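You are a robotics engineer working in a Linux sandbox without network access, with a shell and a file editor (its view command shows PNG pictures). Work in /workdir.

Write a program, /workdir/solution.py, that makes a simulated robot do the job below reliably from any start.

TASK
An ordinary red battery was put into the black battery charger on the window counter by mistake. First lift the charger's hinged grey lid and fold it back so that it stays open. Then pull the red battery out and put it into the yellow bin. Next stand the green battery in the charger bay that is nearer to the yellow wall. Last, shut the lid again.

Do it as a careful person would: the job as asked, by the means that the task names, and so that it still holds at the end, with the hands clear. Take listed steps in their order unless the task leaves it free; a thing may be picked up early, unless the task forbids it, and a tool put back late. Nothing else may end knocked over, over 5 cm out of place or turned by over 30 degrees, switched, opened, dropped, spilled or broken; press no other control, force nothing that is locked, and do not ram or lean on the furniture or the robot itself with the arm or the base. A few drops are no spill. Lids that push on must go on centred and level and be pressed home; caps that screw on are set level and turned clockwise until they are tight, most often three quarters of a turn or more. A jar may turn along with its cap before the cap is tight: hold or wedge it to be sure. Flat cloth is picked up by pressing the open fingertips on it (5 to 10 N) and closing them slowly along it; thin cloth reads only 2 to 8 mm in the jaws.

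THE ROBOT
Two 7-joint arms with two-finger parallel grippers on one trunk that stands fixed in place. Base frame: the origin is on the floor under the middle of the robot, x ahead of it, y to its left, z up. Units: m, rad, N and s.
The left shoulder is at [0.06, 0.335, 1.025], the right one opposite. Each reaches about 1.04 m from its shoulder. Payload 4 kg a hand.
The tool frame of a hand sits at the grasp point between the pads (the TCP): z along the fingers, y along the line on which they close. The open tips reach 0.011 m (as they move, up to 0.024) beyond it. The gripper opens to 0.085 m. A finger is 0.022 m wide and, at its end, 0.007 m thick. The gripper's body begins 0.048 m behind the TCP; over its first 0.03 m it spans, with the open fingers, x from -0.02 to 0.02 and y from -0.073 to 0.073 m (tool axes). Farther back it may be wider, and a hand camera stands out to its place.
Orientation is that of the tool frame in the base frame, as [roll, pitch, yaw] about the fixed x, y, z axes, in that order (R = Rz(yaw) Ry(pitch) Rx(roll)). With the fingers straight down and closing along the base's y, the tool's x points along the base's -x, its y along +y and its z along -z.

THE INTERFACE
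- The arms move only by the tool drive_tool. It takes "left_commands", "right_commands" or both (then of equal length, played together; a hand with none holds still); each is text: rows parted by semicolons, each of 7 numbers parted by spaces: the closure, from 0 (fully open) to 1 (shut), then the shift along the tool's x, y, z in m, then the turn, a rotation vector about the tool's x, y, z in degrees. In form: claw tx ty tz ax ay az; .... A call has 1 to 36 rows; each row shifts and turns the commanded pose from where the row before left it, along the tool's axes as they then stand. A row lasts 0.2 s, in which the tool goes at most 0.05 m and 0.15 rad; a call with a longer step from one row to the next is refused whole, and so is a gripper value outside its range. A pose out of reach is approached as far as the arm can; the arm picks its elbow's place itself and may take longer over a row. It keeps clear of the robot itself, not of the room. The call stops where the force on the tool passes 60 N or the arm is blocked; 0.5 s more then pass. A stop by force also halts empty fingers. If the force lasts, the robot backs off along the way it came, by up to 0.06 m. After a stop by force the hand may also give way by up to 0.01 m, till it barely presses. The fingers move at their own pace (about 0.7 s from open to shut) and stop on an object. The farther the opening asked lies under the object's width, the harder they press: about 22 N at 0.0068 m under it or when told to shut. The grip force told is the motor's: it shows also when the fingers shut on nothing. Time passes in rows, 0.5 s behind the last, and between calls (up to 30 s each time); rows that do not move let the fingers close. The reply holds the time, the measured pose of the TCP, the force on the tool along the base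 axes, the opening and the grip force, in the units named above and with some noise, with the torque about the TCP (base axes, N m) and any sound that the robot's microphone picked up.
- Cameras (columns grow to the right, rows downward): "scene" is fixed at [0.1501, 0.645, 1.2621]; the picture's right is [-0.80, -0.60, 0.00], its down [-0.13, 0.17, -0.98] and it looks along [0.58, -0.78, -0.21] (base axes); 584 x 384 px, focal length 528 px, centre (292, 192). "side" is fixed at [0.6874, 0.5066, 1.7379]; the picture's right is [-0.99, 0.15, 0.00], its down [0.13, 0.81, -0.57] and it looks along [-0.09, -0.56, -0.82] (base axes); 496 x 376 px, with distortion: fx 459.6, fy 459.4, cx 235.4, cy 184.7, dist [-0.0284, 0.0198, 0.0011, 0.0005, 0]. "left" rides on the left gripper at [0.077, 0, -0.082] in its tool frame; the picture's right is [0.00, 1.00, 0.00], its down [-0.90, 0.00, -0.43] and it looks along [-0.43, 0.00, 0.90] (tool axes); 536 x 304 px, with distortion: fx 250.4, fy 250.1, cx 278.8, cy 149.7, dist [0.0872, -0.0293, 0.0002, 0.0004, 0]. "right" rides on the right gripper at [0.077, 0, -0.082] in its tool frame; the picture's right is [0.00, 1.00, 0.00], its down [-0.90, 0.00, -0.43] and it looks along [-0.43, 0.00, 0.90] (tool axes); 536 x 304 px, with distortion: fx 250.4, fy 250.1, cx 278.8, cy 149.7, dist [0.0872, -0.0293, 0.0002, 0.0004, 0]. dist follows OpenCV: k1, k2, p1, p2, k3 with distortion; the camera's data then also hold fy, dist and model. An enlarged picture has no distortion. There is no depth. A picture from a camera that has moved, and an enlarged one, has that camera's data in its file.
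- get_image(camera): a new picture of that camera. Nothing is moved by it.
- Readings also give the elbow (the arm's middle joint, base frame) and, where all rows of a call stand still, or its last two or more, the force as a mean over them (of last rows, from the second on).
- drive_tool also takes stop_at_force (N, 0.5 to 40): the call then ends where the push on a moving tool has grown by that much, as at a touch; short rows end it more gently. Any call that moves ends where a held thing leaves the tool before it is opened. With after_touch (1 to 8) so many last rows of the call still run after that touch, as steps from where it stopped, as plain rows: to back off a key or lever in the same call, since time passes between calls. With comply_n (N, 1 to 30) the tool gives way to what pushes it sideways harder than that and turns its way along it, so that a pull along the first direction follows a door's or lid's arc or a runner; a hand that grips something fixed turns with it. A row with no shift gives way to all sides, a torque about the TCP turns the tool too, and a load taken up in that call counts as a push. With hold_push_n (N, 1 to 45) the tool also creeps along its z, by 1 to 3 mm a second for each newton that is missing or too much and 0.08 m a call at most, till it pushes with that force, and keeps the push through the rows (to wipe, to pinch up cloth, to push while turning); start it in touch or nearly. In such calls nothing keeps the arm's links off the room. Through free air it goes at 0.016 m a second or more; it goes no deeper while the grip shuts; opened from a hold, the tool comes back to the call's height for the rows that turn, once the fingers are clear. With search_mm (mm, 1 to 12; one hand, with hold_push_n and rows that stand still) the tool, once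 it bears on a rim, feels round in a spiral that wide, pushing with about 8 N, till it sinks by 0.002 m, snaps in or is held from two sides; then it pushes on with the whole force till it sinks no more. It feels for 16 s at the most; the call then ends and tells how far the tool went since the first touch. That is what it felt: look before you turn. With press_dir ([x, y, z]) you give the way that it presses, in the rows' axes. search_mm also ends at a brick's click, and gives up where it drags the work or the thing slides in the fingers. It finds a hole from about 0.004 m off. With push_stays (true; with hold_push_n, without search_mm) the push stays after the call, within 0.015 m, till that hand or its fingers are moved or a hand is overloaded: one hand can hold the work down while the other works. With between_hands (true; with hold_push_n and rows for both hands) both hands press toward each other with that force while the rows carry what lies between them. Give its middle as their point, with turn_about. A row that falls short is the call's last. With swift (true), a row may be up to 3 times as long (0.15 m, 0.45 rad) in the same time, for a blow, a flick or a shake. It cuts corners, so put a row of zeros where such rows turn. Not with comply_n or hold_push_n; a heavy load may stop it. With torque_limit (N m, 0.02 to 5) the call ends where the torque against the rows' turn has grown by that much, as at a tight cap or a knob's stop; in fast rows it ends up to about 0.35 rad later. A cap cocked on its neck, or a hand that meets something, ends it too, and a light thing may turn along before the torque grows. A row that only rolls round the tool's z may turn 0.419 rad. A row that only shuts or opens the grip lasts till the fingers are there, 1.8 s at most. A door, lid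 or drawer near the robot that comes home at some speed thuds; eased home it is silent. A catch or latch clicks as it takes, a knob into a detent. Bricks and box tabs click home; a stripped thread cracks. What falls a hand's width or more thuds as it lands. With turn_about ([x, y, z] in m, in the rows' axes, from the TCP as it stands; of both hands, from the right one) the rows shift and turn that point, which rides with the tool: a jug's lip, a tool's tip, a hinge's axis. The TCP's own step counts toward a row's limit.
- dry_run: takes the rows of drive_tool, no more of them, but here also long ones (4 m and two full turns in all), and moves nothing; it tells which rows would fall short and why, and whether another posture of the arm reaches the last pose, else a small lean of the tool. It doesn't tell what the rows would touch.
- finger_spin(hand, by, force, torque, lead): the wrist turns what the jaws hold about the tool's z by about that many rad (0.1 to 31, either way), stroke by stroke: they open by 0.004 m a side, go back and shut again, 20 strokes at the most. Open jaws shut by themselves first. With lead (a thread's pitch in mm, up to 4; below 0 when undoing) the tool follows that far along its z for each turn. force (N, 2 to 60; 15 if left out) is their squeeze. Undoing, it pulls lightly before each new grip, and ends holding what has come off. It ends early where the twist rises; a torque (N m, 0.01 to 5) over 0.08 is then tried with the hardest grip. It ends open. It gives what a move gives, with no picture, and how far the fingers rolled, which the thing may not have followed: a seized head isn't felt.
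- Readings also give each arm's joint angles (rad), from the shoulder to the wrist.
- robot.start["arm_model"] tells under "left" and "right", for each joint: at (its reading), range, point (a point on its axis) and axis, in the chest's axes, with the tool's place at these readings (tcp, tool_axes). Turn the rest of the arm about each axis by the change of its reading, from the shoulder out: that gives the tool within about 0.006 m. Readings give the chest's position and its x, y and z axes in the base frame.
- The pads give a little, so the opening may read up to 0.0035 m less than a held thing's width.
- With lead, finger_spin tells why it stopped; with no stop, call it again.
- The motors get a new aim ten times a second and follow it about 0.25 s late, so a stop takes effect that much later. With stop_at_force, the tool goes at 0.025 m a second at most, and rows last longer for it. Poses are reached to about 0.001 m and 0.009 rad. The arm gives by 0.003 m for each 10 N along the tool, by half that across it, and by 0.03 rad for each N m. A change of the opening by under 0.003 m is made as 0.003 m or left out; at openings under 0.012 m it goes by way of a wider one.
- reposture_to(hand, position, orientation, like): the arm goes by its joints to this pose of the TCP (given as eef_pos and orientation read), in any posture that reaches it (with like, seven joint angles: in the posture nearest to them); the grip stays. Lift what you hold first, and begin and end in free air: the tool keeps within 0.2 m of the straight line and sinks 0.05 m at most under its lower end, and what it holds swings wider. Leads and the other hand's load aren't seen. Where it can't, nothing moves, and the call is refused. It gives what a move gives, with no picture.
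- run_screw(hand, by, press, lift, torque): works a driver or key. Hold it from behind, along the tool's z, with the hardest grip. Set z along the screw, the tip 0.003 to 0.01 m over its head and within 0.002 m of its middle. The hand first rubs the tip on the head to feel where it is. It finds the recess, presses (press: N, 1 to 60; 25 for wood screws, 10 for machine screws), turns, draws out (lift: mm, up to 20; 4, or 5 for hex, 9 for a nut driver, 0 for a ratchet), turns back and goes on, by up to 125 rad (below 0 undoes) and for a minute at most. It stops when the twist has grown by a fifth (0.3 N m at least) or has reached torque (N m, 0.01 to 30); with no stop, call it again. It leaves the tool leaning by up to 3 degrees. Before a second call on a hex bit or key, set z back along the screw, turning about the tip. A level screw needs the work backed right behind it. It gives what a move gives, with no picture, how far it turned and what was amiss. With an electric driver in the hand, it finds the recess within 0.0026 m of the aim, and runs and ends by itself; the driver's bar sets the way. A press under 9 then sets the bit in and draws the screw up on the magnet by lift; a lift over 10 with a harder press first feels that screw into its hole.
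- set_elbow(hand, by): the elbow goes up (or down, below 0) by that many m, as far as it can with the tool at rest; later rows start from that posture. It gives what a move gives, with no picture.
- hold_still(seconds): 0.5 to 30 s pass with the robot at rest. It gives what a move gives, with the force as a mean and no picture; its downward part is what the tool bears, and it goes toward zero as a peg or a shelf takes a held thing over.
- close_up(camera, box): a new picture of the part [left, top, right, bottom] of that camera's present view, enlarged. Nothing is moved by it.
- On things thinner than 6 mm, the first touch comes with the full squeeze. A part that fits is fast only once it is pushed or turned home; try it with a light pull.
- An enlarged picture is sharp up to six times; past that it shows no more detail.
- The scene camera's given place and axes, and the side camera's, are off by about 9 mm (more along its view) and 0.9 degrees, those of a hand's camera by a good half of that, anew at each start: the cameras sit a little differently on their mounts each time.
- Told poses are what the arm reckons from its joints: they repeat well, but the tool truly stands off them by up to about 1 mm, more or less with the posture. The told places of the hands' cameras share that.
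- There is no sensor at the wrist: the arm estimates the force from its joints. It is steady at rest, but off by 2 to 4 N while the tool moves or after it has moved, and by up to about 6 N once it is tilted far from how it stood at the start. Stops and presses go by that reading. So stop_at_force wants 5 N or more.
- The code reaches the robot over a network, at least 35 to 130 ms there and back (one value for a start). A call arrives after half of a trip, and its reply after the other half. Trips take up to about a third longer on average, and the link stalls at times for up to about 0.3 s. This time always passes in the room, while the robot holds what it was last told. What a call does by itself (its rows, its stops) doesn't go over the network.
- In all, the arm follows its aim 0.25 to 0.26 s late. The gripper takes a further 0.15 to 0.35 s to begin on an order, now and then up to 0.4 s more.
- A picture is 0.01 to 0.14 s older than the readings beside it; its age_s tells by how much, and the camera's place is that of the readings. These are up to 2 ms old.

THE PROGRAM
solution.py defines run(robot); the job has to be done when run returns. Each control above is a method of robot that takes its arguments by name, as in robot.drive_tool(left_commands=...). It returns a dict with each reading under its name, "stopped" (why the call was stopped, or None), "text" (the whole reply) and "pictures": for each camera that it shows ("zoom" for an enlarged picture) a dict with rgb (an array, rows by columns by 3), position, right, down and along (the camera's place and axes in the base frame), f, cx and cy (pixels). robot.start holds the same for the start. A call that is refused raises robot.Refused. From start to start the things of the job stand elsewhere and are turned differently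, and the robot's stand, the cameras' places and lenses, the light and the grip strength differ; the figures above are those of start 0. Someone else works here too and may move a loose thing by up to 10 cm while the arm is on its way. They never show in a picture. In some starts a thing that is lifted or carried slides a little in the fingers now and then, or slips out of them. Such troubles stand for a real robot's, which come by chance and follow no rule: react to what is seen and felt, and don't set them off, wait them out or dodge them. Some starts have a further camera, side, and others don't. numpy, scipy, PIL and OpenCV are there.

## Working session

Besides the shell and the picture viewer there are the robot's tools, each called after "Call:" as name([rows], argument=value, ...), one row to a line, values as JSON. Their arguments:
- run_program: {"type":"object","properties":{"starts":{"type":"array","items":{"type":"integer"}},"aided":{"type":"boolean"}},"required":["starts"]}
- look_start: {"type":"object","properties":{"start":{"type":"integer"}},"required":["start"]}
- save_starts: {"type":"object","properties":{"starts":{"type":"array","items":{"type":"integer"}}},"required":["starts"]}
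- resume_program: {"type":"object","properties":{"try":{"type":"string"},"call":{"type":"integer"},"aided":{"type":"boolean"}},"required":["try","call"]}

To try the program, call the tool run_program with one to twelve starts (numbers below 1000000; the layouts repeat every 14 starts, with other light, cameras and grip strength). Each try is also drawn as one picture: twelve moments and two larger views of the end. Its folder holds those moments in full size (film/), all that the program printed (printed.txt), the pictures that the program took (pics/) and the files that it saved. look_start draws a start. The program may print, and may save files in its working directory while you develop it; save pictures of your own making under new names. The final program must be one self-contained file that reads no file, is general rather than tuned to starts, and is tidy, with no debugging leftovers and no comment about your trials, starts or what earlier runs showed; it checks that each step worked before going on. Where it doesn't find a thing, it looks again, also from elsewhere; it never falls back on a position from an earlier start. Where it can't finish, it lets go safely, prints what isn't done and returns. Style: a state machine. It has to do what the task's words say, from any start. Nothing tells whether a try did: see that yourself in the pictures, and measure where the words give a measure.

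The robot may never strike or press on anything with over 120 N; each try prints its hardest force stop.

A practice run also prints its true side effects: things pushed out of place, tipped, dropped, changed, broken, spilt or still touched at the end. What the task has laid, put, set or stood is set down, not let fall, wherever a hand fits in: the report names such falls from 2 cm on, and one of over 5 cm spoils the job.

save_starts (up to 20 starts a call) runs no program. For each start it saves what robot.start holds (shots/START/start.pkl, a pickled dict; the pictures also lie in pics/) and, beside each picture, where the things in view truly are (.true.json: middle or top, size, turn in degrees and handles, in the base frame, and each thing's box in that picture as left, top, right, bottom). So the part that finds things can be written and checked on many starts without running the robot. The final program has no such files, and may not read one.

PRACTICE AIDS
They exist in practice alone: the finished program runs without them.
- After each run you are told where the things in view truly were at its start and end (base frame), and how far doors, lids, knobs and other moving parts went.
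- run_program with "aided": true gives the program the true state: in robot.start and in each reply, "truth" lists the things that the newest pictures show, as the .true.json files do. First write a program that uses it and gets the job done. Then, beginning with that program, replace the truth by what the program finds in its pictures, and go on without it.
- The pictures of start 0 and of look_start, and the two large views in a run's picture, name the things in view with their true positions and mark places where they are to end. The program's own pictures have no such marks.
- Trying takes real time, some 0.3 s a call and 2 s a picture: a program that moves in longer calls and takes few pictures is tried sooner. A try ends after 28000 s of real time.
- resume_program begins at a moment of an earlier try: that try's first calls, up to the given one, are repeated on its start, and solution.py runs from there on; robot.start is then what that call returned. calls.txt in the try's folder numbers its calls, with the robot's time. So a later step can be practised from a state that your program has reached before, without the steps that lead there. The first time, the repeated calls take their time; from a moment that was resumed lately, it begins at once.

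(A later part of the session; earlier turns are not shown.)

```bash
cd /workdir && wc -l src/*.py && cat src/a_head.py src/b_view.py src/c_models.py
```

```text
   98 src/a_head.py
  171 src/b_view.py
  147 src/c_models.py
  268 src/d_find.py
  121 src/e_map.py
   87 src/f_arm.py
  892 total
"""Swap the red battery in the charger for the green one.

The left hand does the work and finds everything with its own camera; the right hand
only lends its camera for a look from the side.  Job, at the end, is the state machine.
"""
import functools
import itertools
from collections import Counter, namedtuple

import cv2
import numpy as np
from scipy.spatial import ConvexHull, cKDTree
from scipy.spatial.transform import Rotation

X, Y, Z = np.eye(3)


class Trouble(Exception):
    """A step did not go as it should."""


def check(condition, complaint):
    if not condition:
        raise Trouble(complaint)


# ---------------------------------------------------------------- geometry

def unit(v):
    return v / np.linalg.norm(v)


def turn(axis, degrees):
    return Rotation.from_rotvec(np.radians(degrees) * np.asarray(axis, float)).as_matrix()


def angle_between(a, b):
    return float(np.degrees(np.arccos(np.clip(unit(a) @ unit(b), -1, 1))))


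def heading_of(v):
    return float(np.degrees(np.arctan2(v[1], v[0])))


def distance(a, b):
    return float(np.linalg.norm(a - b))


def wrap(degrees):
    return (degrees + 180) % 360 - 180


def aim(tilt, heading=0.0):
    """Tool axes with the fingers tilted from straight down toward a heading, camera on top."""
    return turn(Z, heading) @ turn(Y, -tilt) @ np.diag([1.0, -1.0, -1.0])


def square_to(axis):
    """Two unit vectors that make a right-handed frame with the axis."""
    first = unit(np.cross(X if abs(axis[0]) < 0.8 else Y, axis))
    return first, np.cross(axis, first)


class Pose(namedtuple("Pose", "place axes")):
    def world(self, points):
        return points @ self.axes.T + self.place

    def local(self, points):
        return (points - self.place) @ self.axes

    def shifted(self, by):
        return Pose(self.place + by, self.axes)


def grid(*ranges):
    return np.stack(np.meshgrid(*ranges, indexing="ij"), -1).reshape(-1, len(ranges))


ROUND = np.array([unit(np.array(v, float)) for v in itertools.product((0, 0.5, 1), repeat=3) if max(v) == 1])


def box(xs, ys, zs, radius=0.0):
    """The corners of a box, rounded with the given radius."""
    corners = np.array(list(itertools.product(sorted(xs), sorted(ys), sorted(zs))), float)
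    if not radius:
        return corners
    signs = np.array(list(itertools.product((-1, 1), repeat=3)))
    return (corners[:, None] + radius * signs[:, None] * (ROUND - 1)).reshape(-1, 3)


def rings(centre, axis, levels, count=32):
    """Circles round an axis; levels holds (place along the axis, radius) pairs."""
    u, v = square_to(axis)
    phase = np.arange(count)[:, None] * 2 * np.pi / count
    circle = np.cos(phase) * u + np.sin(phase) * v
    return np.vstack([centre + along * axis + radius * circle for along, radius in levels])


# ---------------------------------------------------------------- pictures and outline fitting

class View:
    """An undistorted picture with its pinhole camera; free marks the pixels that show the room."""

    def __init__(self, picture, mount=np.zeros(6)):
        self.f, self.centre = picture["f"], np.array([picture["cx"], picture["cy"]])
        rgb = np.ascontiguousarray(picture["rgb"], dtype=np.uint8)
        self.free = np.ones(rgb.shape[:2], np.uint8)
        if picture.get("dist") is not None:
            cx, cy = self.centre
            lens = np.array([[self.f, 0, cx], [0, picture.get("fy", self.f), cy], [0, 0, 1]])
            plain = np.array([[self.f, 0, cx], [0, self.f, cy], [0, 0, 1]])
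            maps = cv2.initUndistortRectifyMap(lens, np.array(picture["dist"], float), None, plain,
                                               rgb.shape[1::-1], cv2.CV_32FC1)
            rgb = cv2.remap(rgb, *maps, cv2.INTER_LINEAR, borderMode=cv2.BORDER_REPLICATE)
            self.free = cv2.remap(self.free, *maps, cv2.INTER_NEAREST)
        self.rgb = cv2.GaussianBlur(rgb.astype(np.float32), (0, 0), 0.7)
        told = Rotation.from_matrix(np.array([picture[k] for k in ("right", "down", "along")]).T).as_matrix()
        self.told = np.array(picture["position"], float), told
        self.origin = self.told[0] + told @ mount[:3]
        self.axes = told @ Rotation.from_rotvec(mount[3:]).as_matrix()

    def depth(self, points):
        return (points - self.origin) @ self.axes[:, 2]

    def project(self, points):
        local = (points - self.origin) @ self.axes
        return self.centre + self.f * local[..., :2] / np.maximum(local[..., 2:], 0.005)

    def rays(self, pixels):
        plane = (np.asarray(pixels, float) - self.centre) / self.f
        return np.concatenate([plane, np.ones_like(plane[..., :1])], -1) @ self.axes.T

    def on_level(self, pixels, height):
        rays = self.rays(pixels)
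        return self.origin + rays * (height - self.origin[2]) / np.minimum(rays[..., 2:], -1e-3)

    def cover(self, parts, grow=0):
        """The pixels that convex parts cover."""
        mask = np.zeros_like(self.free)
        for part in parts:
            pixels = np.clip(self.project(part), -2e4, 2e4)
            cv2.fillConvexPoly(mask, cv2.convexHull(np.round(pixels * 8).astype(np.int32)), 1, shift=3)
        return spread(mask, grow)

    def hide(self, parts, grow=2):
        self.free = self.free & (1 - self.cover(parts, grow))


def spread(mask, pixels):
    """Grow a mask, or shrink it for a negative number of pixels."""
    if not pixels:
        return mask
    kernel = cv2.getStructuringElement(cv2.MORPH_ELLIPSE, (2 * abs(int(pixels)) + 1,) * 2)
    return (cv2.dilate if pixels > 0 else cv2.erode)(mask, kernel)


def sample(image, pixels, how=cv2.INTER_LINEAR):
    """Values of an image at rows by columns of pixels; zero outside it."""
    pixels = np.ascontiguousarray(pixels, dtype=np.float32)
    return np.concatenate([cv2.remap(image, pixels[row:row + 30000], None, how)
                           for row in range(0, len(pixels), 30000)])


# A convex piece of a model.  step tells how the picture changes on leaving its outline:
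# 1 brighter, -1 darker, 0 anyhow.  hidden_by lists the other pieces that blot the outline out.
# With facing, the outline shows only from that side.
Piece = namedtuple("Piece", "points step hidden_by facing", defaults=(0, (), None))
Fit = namedtuple("Fit", "values support count")


def outline(view, pieces, spacing=5.0):
    """Marks along the visible outlines: the two corners of each, its share between them, normal, step."""
    pixels = [view.project(piece.points) for piece in pieces]
    first = np.cumsum([0] + [len(p) for p in pixels])
    marks = []
    for piece, corners, offset in zip(pieces, pixels, first):
        if piece.facing is not None and piece.facing @ (view.origin - piece.points.mean(0)) < 0:
            continue
        hull = cv2.convexHull(corners.astype(np.float32), returnPoints=False).ravel()
        after = np.roll(hull, -1)
        sides = corners[after] - corners[hull]
        lengths = np.maximum(np.linalg.norm(sides, axis=1), 1e-6)
        ends = np.cumsum(lengths)
        places = np.arange(spacing / 2, min(ends[-1], 2e4), spacing)
        if not len(places):
            continue
        side = np.searchsorted(ends, places)
        share = 1 - (ends[side] - places) / lengths[side]
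        spots = corners[hull[side]] + share[:, None] * sides[side]
        normals = sides[side][:, ::-1] * [1, -1] / lengths[side, None]
        normals *= np.sign(((spots - corners.mean(0)) * normals).sum(1))[:, None]
        free = view.free & (1 - view.cover([pieces[k].points for k in piece.hidden_by]))
        probes = spots[:, None] + normals[:, None] * np.array([2.0, 4.0])[:, None]
        seen = sample(free, probes, cv2.INTER_NEAREST).all(1)
        seen &= sample(view.free, (spots - 3 * normals)[:, None], cv2.INTER_NEAREST)[:, 0] > 0
        marks.append(np.column_stack([hull[side] + offset, after[side] + offset, share, normals,
                                      np.full(len(side), piece.step)])[seen])
    return np.vstack(marks) if marks else np.zeros((0, 6))


def mark_pixels(view, pieces, marks):
    pixels = view.project(np.vstack([piece.points for piece in pieces]))
    share = marks[:, 2:3]
    return pixels[marks[:, 0].astype(int)] * (1 - share) + pixels[marks[:, 1].astype(int)] * share


def find_edges(view, spots, normals, steps, reach):
    """How far along each normal the nearest clear edge lies, and its strength."""
    offsets = np.arange(-np.ceil(reach) - 2, np.ceil(reach) + 3)
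    line = spots[:, None] + normals[:, None] * offsets[:, None]
    along = normals[:, None, ::-1] * [1, -1]
    profile = sum(sample(view.rgb, line + k * along) for k in (-1.5, 0, 1.5)) / 3
    change = (profile[:, 2:] - profile[:, :-2]) / (2 * np.sqrt(profile.mean((1, 2), keepdims=True) + 8))
    strength = np.where(steps[:, None] == 0, np.sqrt((change ** 2).mean(2)),
                        np.maximum(change.mean(2) * steps[:, None], 0))
    free = sample(view.free, line, cv2.INTER_NEAREST) > 0
    peak = strength[:, 1:-1]
    usable = (peak >= strength[:, :-2]) & (peak >= strength[:, 2:]) & free[:, :-4] & free[:, 4:]
    score = usable * peak * np.exp(-(offsets[2:-2] / reach) ** 2)
    rows, best = np.arange(len(spots)), score.argmax(1)
    before, top, behind = (strength[rows, best + k] for k in range(3))
    fine = np.clip(0.5 * (before - behind) / np.minimum(before - 2 * top + behind, -1e-6), -0.5, 0.5)
    return offsets[best + 2] + fine, top * usable[rows, best]


def fit_outline(views, model, guess, doubt, reaches, start=None):
    """Move a model's values till its outlines lie on the pictures' edges.

    model(values) gives the pieces; doubt is how far each value may be from the guess;
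    reaches are the search distances in metres, round by round.  The support is the share
    of the outline that ends up on an edge.
    """
    guess, doubt = np.array(guess, float), np.array(doubt, float)
    values = guess if start is None else np.array(start, float)
    support, count = 0.0, 0
    for reach in reaches:
        pieces, found = model(values), []
        for view in views:
            marks = outline(view, pieces)
            if len(marks):
                scale = view.f / max(view.depth(pieces[0].points).mean(), 0.03)
                spots, normals = mark_pixels(view, pieces, marks), marks[:, 3:5]
                shift, strength = find_edges(view, spots, normals, marks[:, 5], max(reach * scale, 2.0))
                found.append((view, marks, spots + shift[:, None] * normals, strength,
                              max(reach * scale / 4, 0.5), max(0.0005 * scale, 1.5)))
        if not found:
            return Fit(values, 0.0, 0)
        strength = np.concatenate([item[3] for item in found])
        slack, near = (np.concatenate([np.full(len(item[3]), item[k]) for item in found]) for k in (4, 5))
        weight = np.clip((strength - 0.1) / 0.6, 0, 1)

        def misses(trial):
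            moved = model(trial)
            return np.concatenate([((mark_pixels(view, moved, marks) - edge) * marks[:, 3:5]).sum(1)
                                   for view, marks, edge, *_ in found])

        miss = misses(values)
        slope = np.array([(misses(values + 0.01 * step) - miss) / 0.01 for step in np.diag(doubt)]).T
        move = np.zeros(len(values))
        for _ in range(8):
            trust = 0.1 * weight / (slack ** 2 + (miss + slope @ move) ** 2)
            move = -np.linalg.solve(slope.T * trust @ slope + np.eye(len(values)),
                                    slope.T * trust @ miss + (values - guess) / doubt)
        values = values + move * doubt
        support = float(np.mean((np.abs(misses(values)) < near) & (strength > 0.25)))
        count = len(strength)
    return Fit(values, support, count)




# ---------------------------------------------------------------- the hand's own shape (tool frame)

FULL_OPENING = 0.085
PAD_SIDE, PAD_LENGTH = 0.011, 0.0375


def tip_reach(opening):
    """How far the fingertips stand out beyond the TCP; they swing on links."""
    return np.sqrt(0.057 ** 2 - (opening / 2 - 0.0055) ** 2) - 0.0327


def finger_parts(opening):
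    tip, inner = tip_reach(opening), opening / 2
    parts = []
    for side in (-1, 1):
        def block(half, ys, zs):
            return box((-half, half), side * np.array(ys), zs)
        parts += [
            block(PAD_SIDE, (inner, inner + 0.007), (tip - PAD_LENGTH, tip)),
            np.vstack([block(0.0075, (inner + 0.006, inner + 0.013), (tip - 0.01, tip - 0.007)),
                       block(0.0075, (inner + 0.006, inner + 0.017), (tip - 0.045, tip - 0.014))]),
            np.vstack([block(0.0135, (inner + 0.001, inner + 0.014), (tip - 0.053, tip - 0.039)),
                       block(0.0135, (inner + 0.025, inner + 0.044), (tip - 0.068, tip - 0.054))]),
            np.vstack([block(0.0195, (inner + 0.001, inner + 0.014), (tip - 0.053, tip - 0.041)),
                       block(0.0195, (0.006, 0.02), (-0.085, -0.073))]),
            np.vstack([block(0.0135, (inner + 0.028, inner + 0.044), (tip - 0.068, tip - 0.054)),
                       block(0.0135, (0.03, 0.066), (-0.09, -0.075))])]
    return parts


BODY_PARTS = [box((-0.02, 0.02), (-0.04, 0.04), (-0.08, -0.048)),
              box((-0.055, -0.03), (-0.022, 0.022), (-0.117, -0.08)),
              box((0.03, 0.094), (-0.015, 0.015), (-0.115, -0.08)),
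              box((0.0, 0.08), (-0.05, 0.05), (-0.158, -0.137))]
WRIST_RINGS = rings(np.zeros(3), Z, [(z, 0.038 if z > -0.13 else 0.047) for z in np.arange(-0.08, -0.36, -0.008)])


@functools.lru_cache(maxsize=None)
def hand_points(opening):
    """Points all over the hand and the wrist."""
    shares = np.linspace(0, 1, 15)[:, None, None, None]
    points = np.vstack([(part[:, None] * shares + part * (1 - shares)).reshape(-1, 3)
                        for part in finger_parts(opening) + BODY_PARTS])
    pads = np.vstack([part for part in finger_parts(opening)[::5]])
    return np.vstack([pads, points[np.unique(np.round(points / 0.007), axis=0, return_index=True)[1]], WRIST_RINGS])


def pad_faces(opening):
    """The light side faces of the two pads."""
    tip = tip_reach(opening)
    return [box((0.0116, 0.0116), side * (opening / 2 + np.array([0.00106, 0.00605])), (tip - 0.0371, tip - 0.0034))
            for side in (-1, 1)]


# ---------------------------------------------------------------- the things of the job

COUNTER_HEIGHT = 0.88     # as built; the charger's outline then gives it exactly

# The charger's frame lies on the counter under its middle, x toward its back; the lid's lies on the hinge.
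BASE = box((-0.0581, 0.0592), (-0.069, 0.069), (0.004, 0.0348), 0.0045)
BACK = box((0.0444, 0.0605), (-0.0698, 0.0698), (0.033, 0.089), 0.0043)
PLATE = box((-0.0955, 0.0003), (-0.0696, 0.0696), (-0.0072, 0.0006), 0.0038)
TAB = box((-0.1135, -0.092), (-0.0252, 0.0252), (-0.007, 0.0004), 0.0036)
HINGE = np.array([0.055, 0.0, 0.097])
BAY, BAY_DEPTH = np.array([-0.01, 0.03, 0.035]), 0.022
LID_OPEN = 100.0

BIN_HALF, BIN_HEIGHT, BIN_FLOOR = np.array([0.069, 0.099]), 0.09, 0.004

RADIUS, LENGTH = 0.013, 0.05
SLEEVE = (-0.0212, 0.0104)  # the coloured stretch, from the battery's middle toward its top


class Charger(namedtuple("Charger", "place yaw lid")):
    @property
    def pose(self):
        return Pose(self.place, turn(Z, self.yaw))

    def lid_pose(self, angle):
        return Pose(self.pose.world(HINGE), self.pose.axes @ turn(Y, angle))

    def bay(self, side):
        """The middle of a bay's floor; side is 1 for the left bay and -1 for the right."""
        return self.pose.world(BAY * [1, side, 1])

    def pieces(self):
        lid = self.lid_pose(self.lid)
        return [Piece(self.pose.world(BASE), 1, (1, 2, 3)), Piece(self.pose.world(BACK), 1, (0, 2, 3)),
                Piece(lid.world(PLATE), 0, (3,) if self.lid < 20 else (0, 1, 3)), Piece(lid.world(TAB), 0, (2,))]

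    def points(self):
        return np.vstack([piece.points for piece in self.pieces()])

    def collars(self):
        return [self.pose.world(BAY * [1, side, 1] + box((-0.019, 0.019), (-0.019, 0.019), (0, BAY_DEPTH)))
                for side in (-1, 1)]

    def bay_at(self, point):
        """The side of the bay that a point lies in or just over, else None."""
        return next((side for side in (-1, 1) if distance(point[:2], self.bay(side)[:2]) < 0.016), None)


class Bin(namedtuple("Bin", "place yaw")):
    @property
    def pose(self):
        return Pose(self.place, turn(Z, self.yaw))

    def pieces(self):
        return [Piece(self.pose.world(box(*(BIN_HALF[:, None] * [-1, 1]), (0, BIN_HEIGHT))))]

    def walls(self):
        (x, y), heights = BIN_HALF, (0, BIN_HEIGHT)
        return [self.pose.world(side * box(xs, ys, heights) * [1, 1, side]) for side in (-1, 1)
                for xs, ys in (((x - 0.002, x), (-y, y)), ((-x, x), (y - 0.002, y)))]

    def holds(self, point):
        local = self.pose.local(point)
        return bool((np.abs(local[:2]) < BIN_HALF).all() and local[2] < BIN_HEIGHT - RADIUS)


class Battery(namedtuple("Battery", "centre axis")):
    """The axis runs from the foot to the top."""

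    @property
    def foot(self):
        return self.centre - self.axis * LENGTH / 2

    def section(self, *levels):
        return rings(self.centre, self.axis, levels)

    def points(self):
        return self.section((-LENGTH / 2, RADIUS), (0, RADIUS), (LENGTH / 2, RADIUS))

    def pieces(self):
        """The outlines of the whole, of the sleeve and of the end, as seen from above and from below."""
        top, foot = [(0.0208, 0.0132), (0.0229, 0.0124)], [(-0.0248, 0.0126), (-0.023, 0.0132)]
        low, high = ([(along, 0.0132)] for along in SLEEVE)
        return ([Piece(self.section(*levels), facing=self.axis) for levels in (top + low, top + high, top[1:])]
                + [Piece(self.section(*levels), facing=-self.axis) for levels in (foot + top, foot + high, foot + low)])

    def into(self, pose):
        return Battery(pose.local(self.centre), self.axis @ pose.axes)

    def out_of(self, pose):
        return Battery(pose.world(self.centre), pose.axes @ self.axis)
```

```bash
cd /workdir && cat src/d_find.py
```

```text
# ---------------------------------------------------------------- finding things

def ramp(values, low, high):
    return np.clip((values - low) / (high - low), 0, 1).astype(np.float32)


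def shades(view):
    """Hue in degrees, saturation and brightness, against the white of the counter."""
    pixels = view.rgb[view.free > 0]
    grey = pixels[np.ptp(pixels, axis=1) < 0.3 * pixels.max(1)]
    grey = grey if len(grey) > 0.1 * len(pixels) else pixels
    bright = grey[grey.mean(1) >= np.percentile(grey.mean(1), 70)]
    white = np.maximum(np.median(bright, axis=0), 1)
    white = np.maximum(white, 0.8 * white.max())
    return cv2.split(cv2.cvtColor((view.rgb / white).astype(np.float32), cv2.COLOR_RGB2HSV))


def likeness(view, colour):
    """How much each pixel has the colour, from 0 to 1."""
    hue, saturation, brightness = shades(view)
    if colour == "dark":
        return ramp(brightness, 0.7, 0.45) * ramp(saturation * brightness, 0.2, 0.12)
    middle, width, pale, full = {"yellow": (44, 19, 0.45, 0.6), "green": (100, 38, 0.15, 0.35),
                                 "red": (0, 17, 0.35, 0.55)}[colour]
    return (ramp(np.abs(wrap(hue - middle)), width + 4, width - 4) * ramp(saturation, pale, full)
            * ramp(saturation * brightness, 0.05, 0.1))


def score_places(views, images, places, inside, outside):
    """For each place of a thing, how well points that move with it fall on and off what the images mark."""
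    score = np.zeros(len(places))
    for view, image in zip(views, images):
        signed = (2 * image - 1) * view.free
        for points, sign in ((inside, 1), (outside, -1)):
            score += sign * sample(signed, view.project(places[:, None] + points)).mean(1)
    return score


def find_mount(view, tool, opening):
    """How a hand camera sits off its told place, from the pads in its picture; None if they aren't clear."""
    tip, inner = tip_reach(opening), opening / 2
    along = np.linspace(tip - 0.035, tip - 0.013, 5)
    light = np.vstack([grid([0.0116], inner + np.array([0.0021, 0.005]), along),
                       grid([0.0116], inner + np.linspace(0.0021, 0.005, 5), [tip - 0.036])])
    dark = np.vstack([grid([0.0116], inner + np.array([0.0, 0.0072]), along),
                      grid([0.0116], inner + np.linspace(0.0021, 0.005, 5), [tip - 0.0385])])
    light, dark = (tool.world(np.vstack([points, points * [1, -1, 1]])) for points in (light, dark))
    across = np.arange(-0.012, 0.0121, 0.0006)
    shifts = grid(across, across, np.arange(-0.02, 0.0201, 0.002))
    grey = np.sqrt(np.minimum(view.rgb.mean(2), 160) / 160)
    best = shifts[score_places([view], [grey], -shifts @ view.axes.T, light, dark).argmax()]
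    told = Pose(*view.told)

    def model(values):
        true = Pose(told.world(values[:3]), told.axes @ Rotation.from_rotvec(values[3:6]).as_matrix())
        return [Piece(told.world(true.local(tool.world(face)))) for face in pad_faces(opening + values[6])]

    fit = fit_outline([view], model, [0] * 6 + [0.0003], [0.005, 0.005, 0.007] + [0.006] * 3 + [0.0004],
                      (0.0015, 0.001, 0.0005, 0.0003, 0.0002), start=[*best, 0, 0, 0, 0.0003])
    return fit.values[:6] if fit.support > 0.7 and fit.count > 60 else None


def fit_charger(views, guess, reaches=(0.006, 0.003, 0.0015, 0.0007, 0.0005), height_doubt=0.001):
    def charger(values):
        return Charger(values[:3], *values[3:])

    fit = fit_outline(views, lambda values: charger(values).pieces(), [*guess.place, guess.yaw, guess.lid],
                      [0.01, 0.01, height_doubt, 5, 10], reaches)
    return charger(fit.values), fit.support * (fit.count > 40)


def peaks(places, score, count, apart):
    """The best places that lie apart from each other."""
    score, found = score.copy(), []
    while len(found) < count and np.isfinite(score.max()):
        found.append(places[score.argmax()])
        score[np.linalg.norm(places - found[-1], axis=1) < apart] = -np.inf
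    return found


def slide_outline(views, pieces, shifts, gap):
    """For each shift of the pieces, how clearly the brightness steps across their outlines."""
    score, count = np.zeros(len(shifts)), 20
    for view in views:
        marks = outline(view, pieces, 8.0)
        if len(marks):
            corners, share = np.vstack([piece.points for piece in pieces]), marks[:, 2:3]
            points = corners[marks[:, 0].astype(int)] * (1 - share) + corners[marks[:, 1].astype(int)] * share
            pixels = view.project(shifts[:, None] + points)
            across = marks[:, 3:5] * max(gap * view.f / view.depth(points).mean(), 2.0)
            light = np.log(view.rgb.mean(2) + 20) * view.free
            outer, inner = (sample(light, pixels + sign * across, cv2.INTER_NEAREST) for sign in (1, -1))
            step = np.clip(outer - inner, -1, 1) * (outer * inner > 0)
            score += np.where(marks[:, 5] == 0, np.abs(step), step * marks[:, 5]).sum(1)
            count += len(marks)
    return score / count


def track_charger(views, places, yaws, lids, span, height_doubt=0.001):
    """The charger near one of some places, turns and lid angles, or None."""
    shifts, guesses = grid(*(np.arange(-half, half + 1e-6, 0.004) for half in span), [0.0]), []
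    for place, yaw, lid in itertools.product(places, yaws, lids):
        score = slide_outline(views, Charger(place, yaw, lid).pieces(), shifts, 0.003)
        guesses.append((score.max(), Charger(place + shifts[score.argmax()], yaw, lid)))
    guesses.sort(key=lambda guess: -guess[0])
    fits = [fit_charger(views, guess, (0.01, 0.006, 0.004, 0.002, 0.001, 0.0006), height_doubt)
            for _, guess in guesses[:3]]
    found, support = max(fits, key=lambda fit: fit[1])
    return found if support > 0.6 else None


def find_charger(views, level, area, height_doubt=0.001):
    """The charger within an area (ranges of x and y), or None."""
    places = grid(*(np.arange(low, high, 0.01) for low, high in area), [level])
    base = grid((-0.05, -0.01, 0.04), (-0.055, 0, 0.055), [0.035])
    around = np.vstack([grid([-0.085], (-0.06, -0.02, 0.02, 0.06), [0.0]), grid((-0.05, -0.02), (-0.095, 0.095), [0.02])])
    score = score_places(views, [likeness(view, "dark") for view in views], places, base, around)
    for place in peaks(places, score, 4, 0.1):
        found = track_charger(views, [place], range(-30, 31, 10), np.linspace(0, LID_OPEN, 5), (0.06, 0.024), height_doubt)
        if found:
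            return found
    return None


def find_bin(views, level, area):
    """The yellow bin within an area, or None."""
    images = [likeness(view, "yellow") for view in views]
    places = grid(*(np.arange(low, high, 0.01) for low, high in area), [level])
    border = np.array([spot for spot in grid(np.linspace(-1, 1, 4), np.linspace(-1, 1, 5)) if np.abs(spot).max() == 1])
    inside, outside = (np.column_stack([border * (BIN_HALF + margin), np.full(len(border), BIN_HEIGHT)])
                       for margin in (-0.01, 0.014))
    guesses = []
    for yaw in range(-90, 90, 10):
        score = score_places(views, images, places, inside @ turn(Z, -yaw), outside @ turn(Z, -yaw))
        guesses.append((score.max(), *places[score.argmax(), :2], yaw))

    def box_at(values):
        return Bin(np.array([*values[:2], level]), values[2])

    fits = [fit_outline(views, lambda values: box_at(values).pieces(), guess[1:], [0.02, 0.02, 10],
                        (0.015, 0.008, 0.004, 0.002, 0.001)) for guess in sorted(guesses)[-3:]]
    fit = max(fits, key=lambda fit: fit.support)
    found = box_at(fit.values)
    covered = [view.cover([found.pieces()[0].points]) * view.free for view in views]
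    yellow = sum((image * mask).sum() for image, mask in zip(images, covered)) / max(sum(map(np.sum, covered)), 1)
    return found if fit.support > 0.4 and fit.count > 50 and yellow > 0.5 else None


def find_wall_side(views, charger, tub):
    """1 if the yellow wall is to the left of the charger, -1 if to its right, None if it doesn't show."""
    votes = []
    for view in views:
        wall = (likeness(view, "yellow") > 0.5) & (view.free > view.cover([tub.pieces()[0].points], 6))
        spots = charger.pose.local(view.on_level(np.argwhere(wall)[:, ::-1], charger.place[2]))
        votes += list(np.sign(spots[spots[:, 0] > -0.25, 1]))
    return int(np.sign(sum(votes))) if abs(sum(votes)) > max(2000, len(votes) / 2) else None


def colour_spots(views, colour, level, area, count):
    """Places over the counter at which several pictures agree on the colour, the likeliest first."""
    places = grid(*(np.arange(low, high, 0.006) for low, high in area), level + np.arange(0.015, 0.125, 0.012))
    score = np.zeros(len(places))
    for view in views:
        image = cv2.GaussianBlur(likeness(view, colour) * view.free, (0, 0), 0.005 * view.f / 0.45)
        score += sample(image, view.project(places[:, None]))[:, 0]
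    score *= 1 - 1.5 * (places[:, 2] - level)
    return peaks(places, np.where(score > 0.35, score, -np.inf), count, 0.05)


def sleeve_score(views, images, battery, shifts):
    """For each shift, the share of the sleeve's visible area that has the colour, less a toll on that area."""
    normals = rings(np.zeros(3), battery.axis, [(0, 1)] * 4, 12)
    points = rings(battery.centre, battery.axis, [(along, RADIUS) for along in np.linspace(*SLEEVE, 9)[1::2]], 12)
    score = np.zeros(len(shifts))
    for view, image in zip(views, images):
        facing = normals @ unit(view.origin - battery.centre)
        seen = facing > 0.15
        if seen.any():
            score += sample(image, view.project(shifts[:, None] + points[seen])) @ facing[seen] / 15
    return score / len(views)


def fit_battery(views, guess, reaches=(0.003, 0.002, 0.001, 0.0005), doubt=(0.005, 0.005, 0.005, 5, 5),
                hinge=None, parts=slice(None)):
    """The battery near a guess, and its support.

    The doubts are those of its centre, of its lean about the hinge and of its lean across that.
    """
    hinge = square_to(guess.axis)[0] if hinge is None else hinge

    def battery(values):
        return Battery(values[:3], turn(hinge, values[3]) @ turn(np.cross(guess.axis, hinge), values[4]) @ guess.axis)

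    fit = fit_outline(views, lambda values: battery(values).pieces()[parts], [*guess.centre, 0, 0], doubt, reaches)
    return battery(fit.values), fit.support * (fit.count > 15)


def guess_battery(views, colour, spot):
    """The pose that best explains the colour round a spot, but for which end is which."""
    images = [(likeness(view, colour) - 0.3) * view.free for view in views]
    axes = [Z] + [turn(Z, heading) @ turn(Y, -slope) @ X for slope, headings in
                  ((0, range(0, 180, 15)), (25, range(0, 360, 30)), (55, range(0, 360, 45))) for heading in headings]
    middle, best = np.mean(SLEEVE), (-np.inf, None)
    for axis in axes:
        battery = Battery(spot - middle * axis, axis)
        for step, count in ((0.006, 3), (0.002, 2)):
            shifts = grid(*[step * np.arange(-count, count + 1)] * 3)
            score = sleeve_score(views, images, battery, shifts)
            battery = Battery(battery.centre + shifts[score.argmax()], axis)
        leaning = 0.1 < axis[2] < 0.9
        best = max(best, (score.max() * (0.9 if leaning else 1), battery), key=lambda item: item[0])
    return best[1]


def at_rest(battery, level):
    """The battery set exactly upright or level, and onto the counter, where it is nearly so."""
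    if abs(battery.axis[2]) > 0.985:
        axis, height = Z * np.sign(battery.axis[2]), level + LENGTH / 2
    elif abs(battery.axis[2]) < 0.13:
        axis, height = unit(battery.axis * [1, 1, 0]), level + RADIUS
    else:
        return battery
    return Battery(np.array([*battery.centre[:2], height]) if battery.centre[2] < height + 0.004 else battery.centre, axis)


def find_battery(views, colour, spot, level):
    """The battery near a spot, from close pictures; None if what is there isn't one."""
    around = spot + box(*[(-0.02, 0.02)] * 3)
    shown = [(likeness(view, colour) * view.cover([around]) * view.free).sum() * (view.depth(spot) / view.f) ** 2
             for view in views]
    views = [view for view, area in zip(views, shown) if area > max(0.3 * max(shown), 0.00005)]
    if len(views) < 2:
        return None
    guess = guess_battery(views, colour, spot)
    flipped = Battery(guess.centre + 2 * np.mean(SLEEVE) * guess.axis, -guess.axis)
    fits = [fit_battery(views, battery, (0.004, 0.003, 0.002, 0.001, 0.0006)) for battery in (guess, flipped)]
    battery, support = max(fits, key=lambda fit: fit[1])
    return at_rest(battery, level) if support > 0.45 else None


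def find_seated(views, colour, charger, side):
    """The battery of this colour if it stands upright on the floor of that bay, else None."""
    seated = Battery(charger.bay(side) + Z * LENGTH / 2, Z)
    band = seated.section((0.003, RADIUS), (0.007, RADIUS))
    shares = [sample(likeness(view, colour), view.project(band[None])[:, (band - seated.centre)[:, :2]
                     @ unit((view.origin - seated.centre)[:2]) > RADIUS / 3]).mean() for view in views]
    battery, support = fit_battery(views, seated, doubt=(0.002, 0.002, 0.003, 0.5, 0.5), parts=slice(1, 3))
    found = max(shares) > 0.15 and support > 0.5 and distance(battery.centre, seated.centre) < 0.005
    return Battery(np.array([*battery.centre[:2], seated.centre[2]]), Z) if found else None


def find_held(front, side, tool, hold, colour):
    """How a battery really lies in the fingers, from the hand's own picture and one from the side."""
    image = (likeness(side, colour) - 0.3) * side.free
    shifts = grid(np.arange(-0.016, 0.0161, 0.001), [0.0], np.arange(-0.016, 0.0161, 0.001)) @ tool.axes.T
    hinge, guesses = tool.axes[:, 1], []
    for lean in range(-42, 43, 3):
        battery = Battery(GRIP_POINT + turn(Y, lean) @ (hold.centre - GRIP_POINT), turn(Y, lean) @ hold.axis).out_of(tool)
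        score = (sleeve_score([side], [image], battery, shifts)
                 + 0.3 * slide_outline([front], battery.pieces()[2:3], shifts, 0.0008))
        guesses.append((score.max(), Battery(battery.centre + shifts[score.argmax()], battery.axis)))
    guesses.sort(key=lambda guess: -guess[0])
    fits = [fit_battery([front, side], guess, (0.002, 0.001, 0.0007, 0.0004), (0.003, 0.003, 0.003, 5, 0.3), hinge)
            for guess in [hold.out_of(tool)] + [guess for _, guess in guesses[:3]]]
    battery, support = max(fits, key=lambda fit: fit[1])
    return battery.into(tool), support
```

```bash
cd /workdir && cat src/e_map.py src/f_arm.py rec.py
```

```text
# ---------------------------------------------------------------- what stands in the way

def edge_points(view, others, level):
    """Points on the outlines of all things in a picture, by matching it against other pictures."""
    heights = level + np.arange(-0.03, 0.23, 0.005)
    grey = np.sqrt(view.rgb.mean(2))
    slopes = [np.int16(cv2.Sobel(grey, cv2.CV_32F, *order, scale=12.5)) for order in ((1, 0), (0, 1))]
    pixels = np.argwhere(cv2.Canny(*slopes, 5, 7.5, L2gradient=True) * spread(view.free, -4))[::2, ::-1]
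    pixels = pixels[np.abs(view.on_level(pixels, level)[:, :2] - (0.85, 0.0)).max(1) < 0.8]
    if not len(pixels):
        return np.zeros((0, 3))
    patches = pixels[:, None] + grid(*[np.linspace(-3, 3, 5)] * 2)
    own = sample(grey, patches)
    own -= own.mean(1, keepdims=True)
    rays = view.rays(patches)
    match = np.zeros((len(others), len(heights), len(pixels)))
    for scores, other in zip(match, others):
        other_grey = np.sqrt(other.rgb.mean(2))
        u, v, w = np.float32(np.moveaxis(rays / rays[..., 2:] @ other.axes, -1, 0)).copy()
        x, y, z = ((view.origin - other.origin) @ other.axes).tolist()
        for score, drop in zip(scores, (heights - view.origin[2]).tolist()):
            scale = other.f / np.maximum(z + drop * w, 0.01)
            there = np.dstack([(x + drop * u) * scale + float(other.centre[0]),
                               (y + drop * v) * scale + float(other.centre[1])])
            theirs = sample(other_grey, there)
            theirs -= theirs.mean(1, keepdims=True)
            seen = sample(other.free, there[:, ::4], cv2.INTER_NEAREST).all(1)
            score[:] = seen * 2 * (own * theirs).sum(1) / ((own ** 2).sum(1) + (theirs ** 2).sum(1) + 0.1)
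    match = np.sort(match, 0)[1:].mean(0)
    best = match.argmax(0)
    rival = np.where(np.abs(heights[:, None] - heights[best]) > 0.03, match, 0).max(0)
    sure = (match.max(0) > np.maximum(0.7, rival + 0.1)) & (best > 0) & (best < len(heights) - 1)
    return view.on_level(pixels[sure], heights[best[sure], None])


def point_cloud(views, level):
    """The outline points that at least three pictures agree on."""
    clouds = [edge_points(view, sorted(views, key=lambda other: np.linalg.norm(other.origin - view.origin))[1:5], level)
              for view in views]
    points = np.vstack(clouds)
    votes = sum(np.isfinite(cKDTree(cloud).query(points, distance_upper_bound=0.007)[0]) for cloud in clouds)
    return points[votes >= 3]


def near_footprint(points, part, margin):
    """Which points lie over a convex part's footprint or within a margin of it."""
    sides = ConvexHull(part[:, :2]).equations
    return (points[:, :2] @ sides[:, :2].T + sides[:, 2]).max(1) < margin


class Room:
    """A height map of the counter, from outline points and from the solids that are known."""
    CELL, CORNER, SHAPE = 0.004, np.array([0.2, -0.9]), (260, 450)
    MARGINS = np.array([0, 1, 2, 3, 4, 6, 8])

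    def __init__(self, level, points, solids):
        self.level = level
        heights = np.zeros(self.SHAPE, np.float32)
        points = points[points[:, 2] > level + 0.009]
        np.maximum.at(heights, self.cells(points), points[:, 2] + 0.003)
        heights = cv2.morphologyEx(heights, cv2.MORPH_CLOSE, cv2.getStructuringElement(cv2.MORPH_ELLIPSE, (7, 7)))
        for solid in solids:
            footprint = cv2.convexHull(np.int32(self.cells(solid)[::-1]).T.copy())
            heights = np.maximum(heights, cv2.fillConvexPoly(np.zeros_like(heights), footprint, solid[:, 2].max()))
        self.heights = np.dstack([spread(heights, margin) for margin in self.MARGINS])

    def cells(self, points):
        cells = np.clip(np.floor((points[:, :2] - self.CORNER) / self.CELL), 0, np.array(self.SHAPE) - 1)
        return tuple(cells.astype(int).T)

    def gap(self, points):
        """How near points come to anything that stands on the counter, up to 0.036 m."""
        above = np.maximum((points[:, 2:] - self.heights[self.cells(points)]).min(0), 0)
        return min(np.hypot(above, self.MARGINS * self.CELL).min(), 0.036)

    def risk(self, points):
        """The cost of a hand at these points: nothing in the open, without limit in touch."""
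        gap = self.gap(points)
        if gap < 0.005 or points[:, 2].min() < self.level + 0.002:
            return np.inf
        return 0.04 / gap - 0.04 / 0.036

    def in_sight(self, eye, target):
        distances = np.arange(0.03, np.linalg.norm(eye - target), 0.004)[:, None]
        return self.gap(target + distances * unit(eye - target)) > 0.01


# ---------------------------------------------------------------- ways to hold a battery (tool frame)

GRIP_POINT = np.array([0.0, 0.0, 0.019])
OPEN_ACROSS, OPEN_ENDWISE = 0.05, 0.074


def hold_across(tilt):
    """The battery by its middle; it stands upright when the fingers are tilted so."""
    return Battery(GRIP_POINT, Z @ aim(tilt))


def hold_high(tilt):
    """The same by its upper half, which leaves the lower one free for a bay."""
    axis = Z @ aim(tilt)
    lowest = np.array([-PAD_SIDE, 0, tip_reach(2 * RADIUS)])
    return Battery(GRIP_POINT + axis * ((lowest - GRIP_POINT) @ axis + LENGTH / 2 - BAY_DEPTH - 0.004), axis)


HIGH_HOLDS = [(abs(tilt - 45) / 20, hold_high(tilt)) for tilt in range(35, 66, 5)]
OTHER_HOLDS = ([(1.0, hold_across(tilt)) for tilt in range(-180, 180, 15)]
               + [(1.5, Battery(GRIP_POINT, side * Y)) for side in (-1, 1)])


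def opening_for(hold):
    return OPEN_ENDWISE if abs(hold.axis[1]) > 0.7 else OPEN_ACROSS


def poses_for(hold, battery, step=10):
    """Tool poses all round a battery at which the hand has it in the given hold."""
    aligned = np.column_stack([*square_to(battery.axis), battery.axis]) @ np.array([*square_to(hold.axis), hold.axis])
    turned = (turn(battery.axis, spin) @ aligned for spin in range(0, 360, step))
    return [Pose(battery.centre - axes @ hold.centre, axes) for axes in turned]


# ---------------------------------------------------------------- an arm with its camera

def twist_and_swing(start, end):
    """Split a change of tool axes into a roll about the fingers (rad) and a swing of the fingers."""
    change = Rotation.from_matrix(start.T @ end)
    *_, along, scalar = change.as_quat()
    twist = np.radians(wrap(np.degrees(2 * np.arctan2(along, scalar))))
    return twist, (change * Rotation.from_rotvec(-twist * Z)).as_rotvec()


def between(start, end, step, extra_roll=0.0):
    """Poses on the way from one pose to another, none more than a row apart."""
    twist, swing = twist_and_swing(start.axes, end.axes)
    twist += extra_roll
    count = int(np.ceil(max(np.linalg.norm(end.place - start.place) / step,
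                            np.hypot(twist, np.linalg.norm(swing)) / 0.13, 1)))
    return [Pose(start.place + share * (end.place - start.place),
                 start.axes @ (Rotation.from_rotvec(share * swing) * Rotation.from_rotvec(share * twist * Z)).as_matrix())
            for share in np.arange(1, count + 1) / count]


class Arm:
    def __init__(self, robot, side):
        self.robot, self.side, self.reading = robot, side, robot.start
        self.claw, self.mount = 0.0, np.zeros(6)
        self.lens = View(robot.start["pictures"][side])
        self.camera = Pose(self.pose.local(self.lens.origin), self.pose.axes.T @ self.lens.axes)

    @property
    def pose(self):
        return Pose(np.array(self.reading[self.side + "_eef_pos"], float),
                    Rotation.from_euler("xyz", self.reading[self.side + "_orientation"]).as_matrix())

    @property
    def opening(self):
        return max(self.reading[self.side + "_opening"], 0.0)

    def rows(self, poses):
        rows = []
        for before, after in zip([self.pose] + poses, poses):
            spin = Rotation.from_matrix(before.axes.T @ after.axes).as_rotvec(degrees=True)
            rows.append(" ".join(f"{v:.5f}" for v in (self.claw, *before.local(after.place), *spin)))
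        return rows

    def play(self, poses, **options):
        """Drive through poses that lie a row apart; tell whether no call was stopped."""
        for first in range(0, len(poses), 36):
            rows = "; ".join(self.rows(poses[first:first + 36]))
            self.reading = self.robot.drive_tool(**{self.side + "_commands": rows}, **options)
            if self.reading["stopped"]:
                return False
        return True

    def route(self, way, step):
        poses = [self.pose]
        for goal in way:
            twist = twist_and_swing(poses[-1].axes, goal.axes)[0]
            poses += between(poses[-1], goal, step)
        return poses[1:]

    def move(self, *way, step=0.035, **options):
        return self.play(self.route(way, step), **options)

    def grip(self, opening):
        self.claw = float(np.clip(1 - opening / FULL_OPENING, 0, 1))
        self.play([self.pose])

    def view_of(self, picture):
        view = View(picture, self.mount)
        view.hide([self.pose.world(part) for part in finger_parts(self.opening)], int(0.015 * view.f))
        return view

    def look(self):
        return self.view_of(self.robot.get_image(camera=self.side)["pictures"][self.side])

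    def zoom(self, points):
        """An enlarged picture that holds the points."""
        seen = self.camera.local(self.pose.local(points))
        seen = Rotation.from_rotvec(self.mount[3:]).inv().apply(seen - self.mount[:3])
        pixels = self.lens.centre + self.lens.f * seen[:, :2] / np.maximum(seen[:, 2:], 0.01)
        size = np.array(self.lens.free.shape[::-1])
        half = size / 2 * np.clip((1.15 * np.ptp(pixels, axis=0) / size).max(), 1 / 6, 1)
        middle = np.clip((pixels.min(0) + pixels.max(0)) / 2, half, size - half)
        frame = [int(round(v)) for v in (*(middle - half), *(middle + half))]
        return self.robot.close_up(camera=self.side, box=frame)["pictures"]["zoom"]


# ---- dev recorder
import pickle as _pk
def log(*a):
    with open('log.txt','a') as f: print(*a,file=f)
np.set_printoptions(precision=4,suppress=True,linewidth=220)
class Rec:
    def __init__(s,robot):
        s.r=robot;s.start=robot.start;s.Refused=robot.Refused;s.n=0;s.T={};s.last=robot.start;s.tag='x';s.extra={};s.upd(robot.start)
    def upd(s,r):
        for t in r.get('truth',[]): s.T[t['name']]=t
    def __getattr__(s,name):
        def call(**kw):
            r=getattr(s.r,name)(**kw);s.upd(r)
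            if name in('get_image','close_up'):
                s.n+=1;pc=dict(list(r['pictures'].values())[0]);im=pc.pop('rgb');f=f'k{s.n:03d}_{s.tag}'
                d={k:v for k,v in s.last.items() if k not in('pictures','truth','arm_model','text')};d.update(pic=pc,all=dict(s.T),camera=kw['camera'],seen=[t['name'] for t in r.get('truth',[])],**s.extra)
                cv2.imwrite(f+'.png',im[:,:,::-1]);_pk.dump(d,open(f+'.pkl','wb'))
            elif name=='dry_run': log('   dry',repr(r['text'][:400]))
            else:
                s.last=r;h='right' if 'right_commands' in kw else 'left'
                extra=[l[:200] for l in r['text'].split('\n') if not l.startswith(('left','right','chest','clock'))]
                R=Rotation.from_euler('xyz',r[h+'_orientation']).as_matrix()
                log(f"{r['clock']} {s.tag} {h[0]} {np.array(r[h+'_eef_pos'])} t{angle_between(R[:,2],-Z):.0f} h{heading_of(R[:,2]):.0f} F{r[h+'_force']} o{r[h+'_opening']} g{r[h+'_gripper_force']} q{np.round(r[h+'_joint angles'],1)} e{np.round(r[h+'_elbow'],2)} {name if name!='drive_tool' else ''}",{k:v for k,v in kw.items() if 'commands' not in k} or '',extra or '')
            return r
        return call
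```

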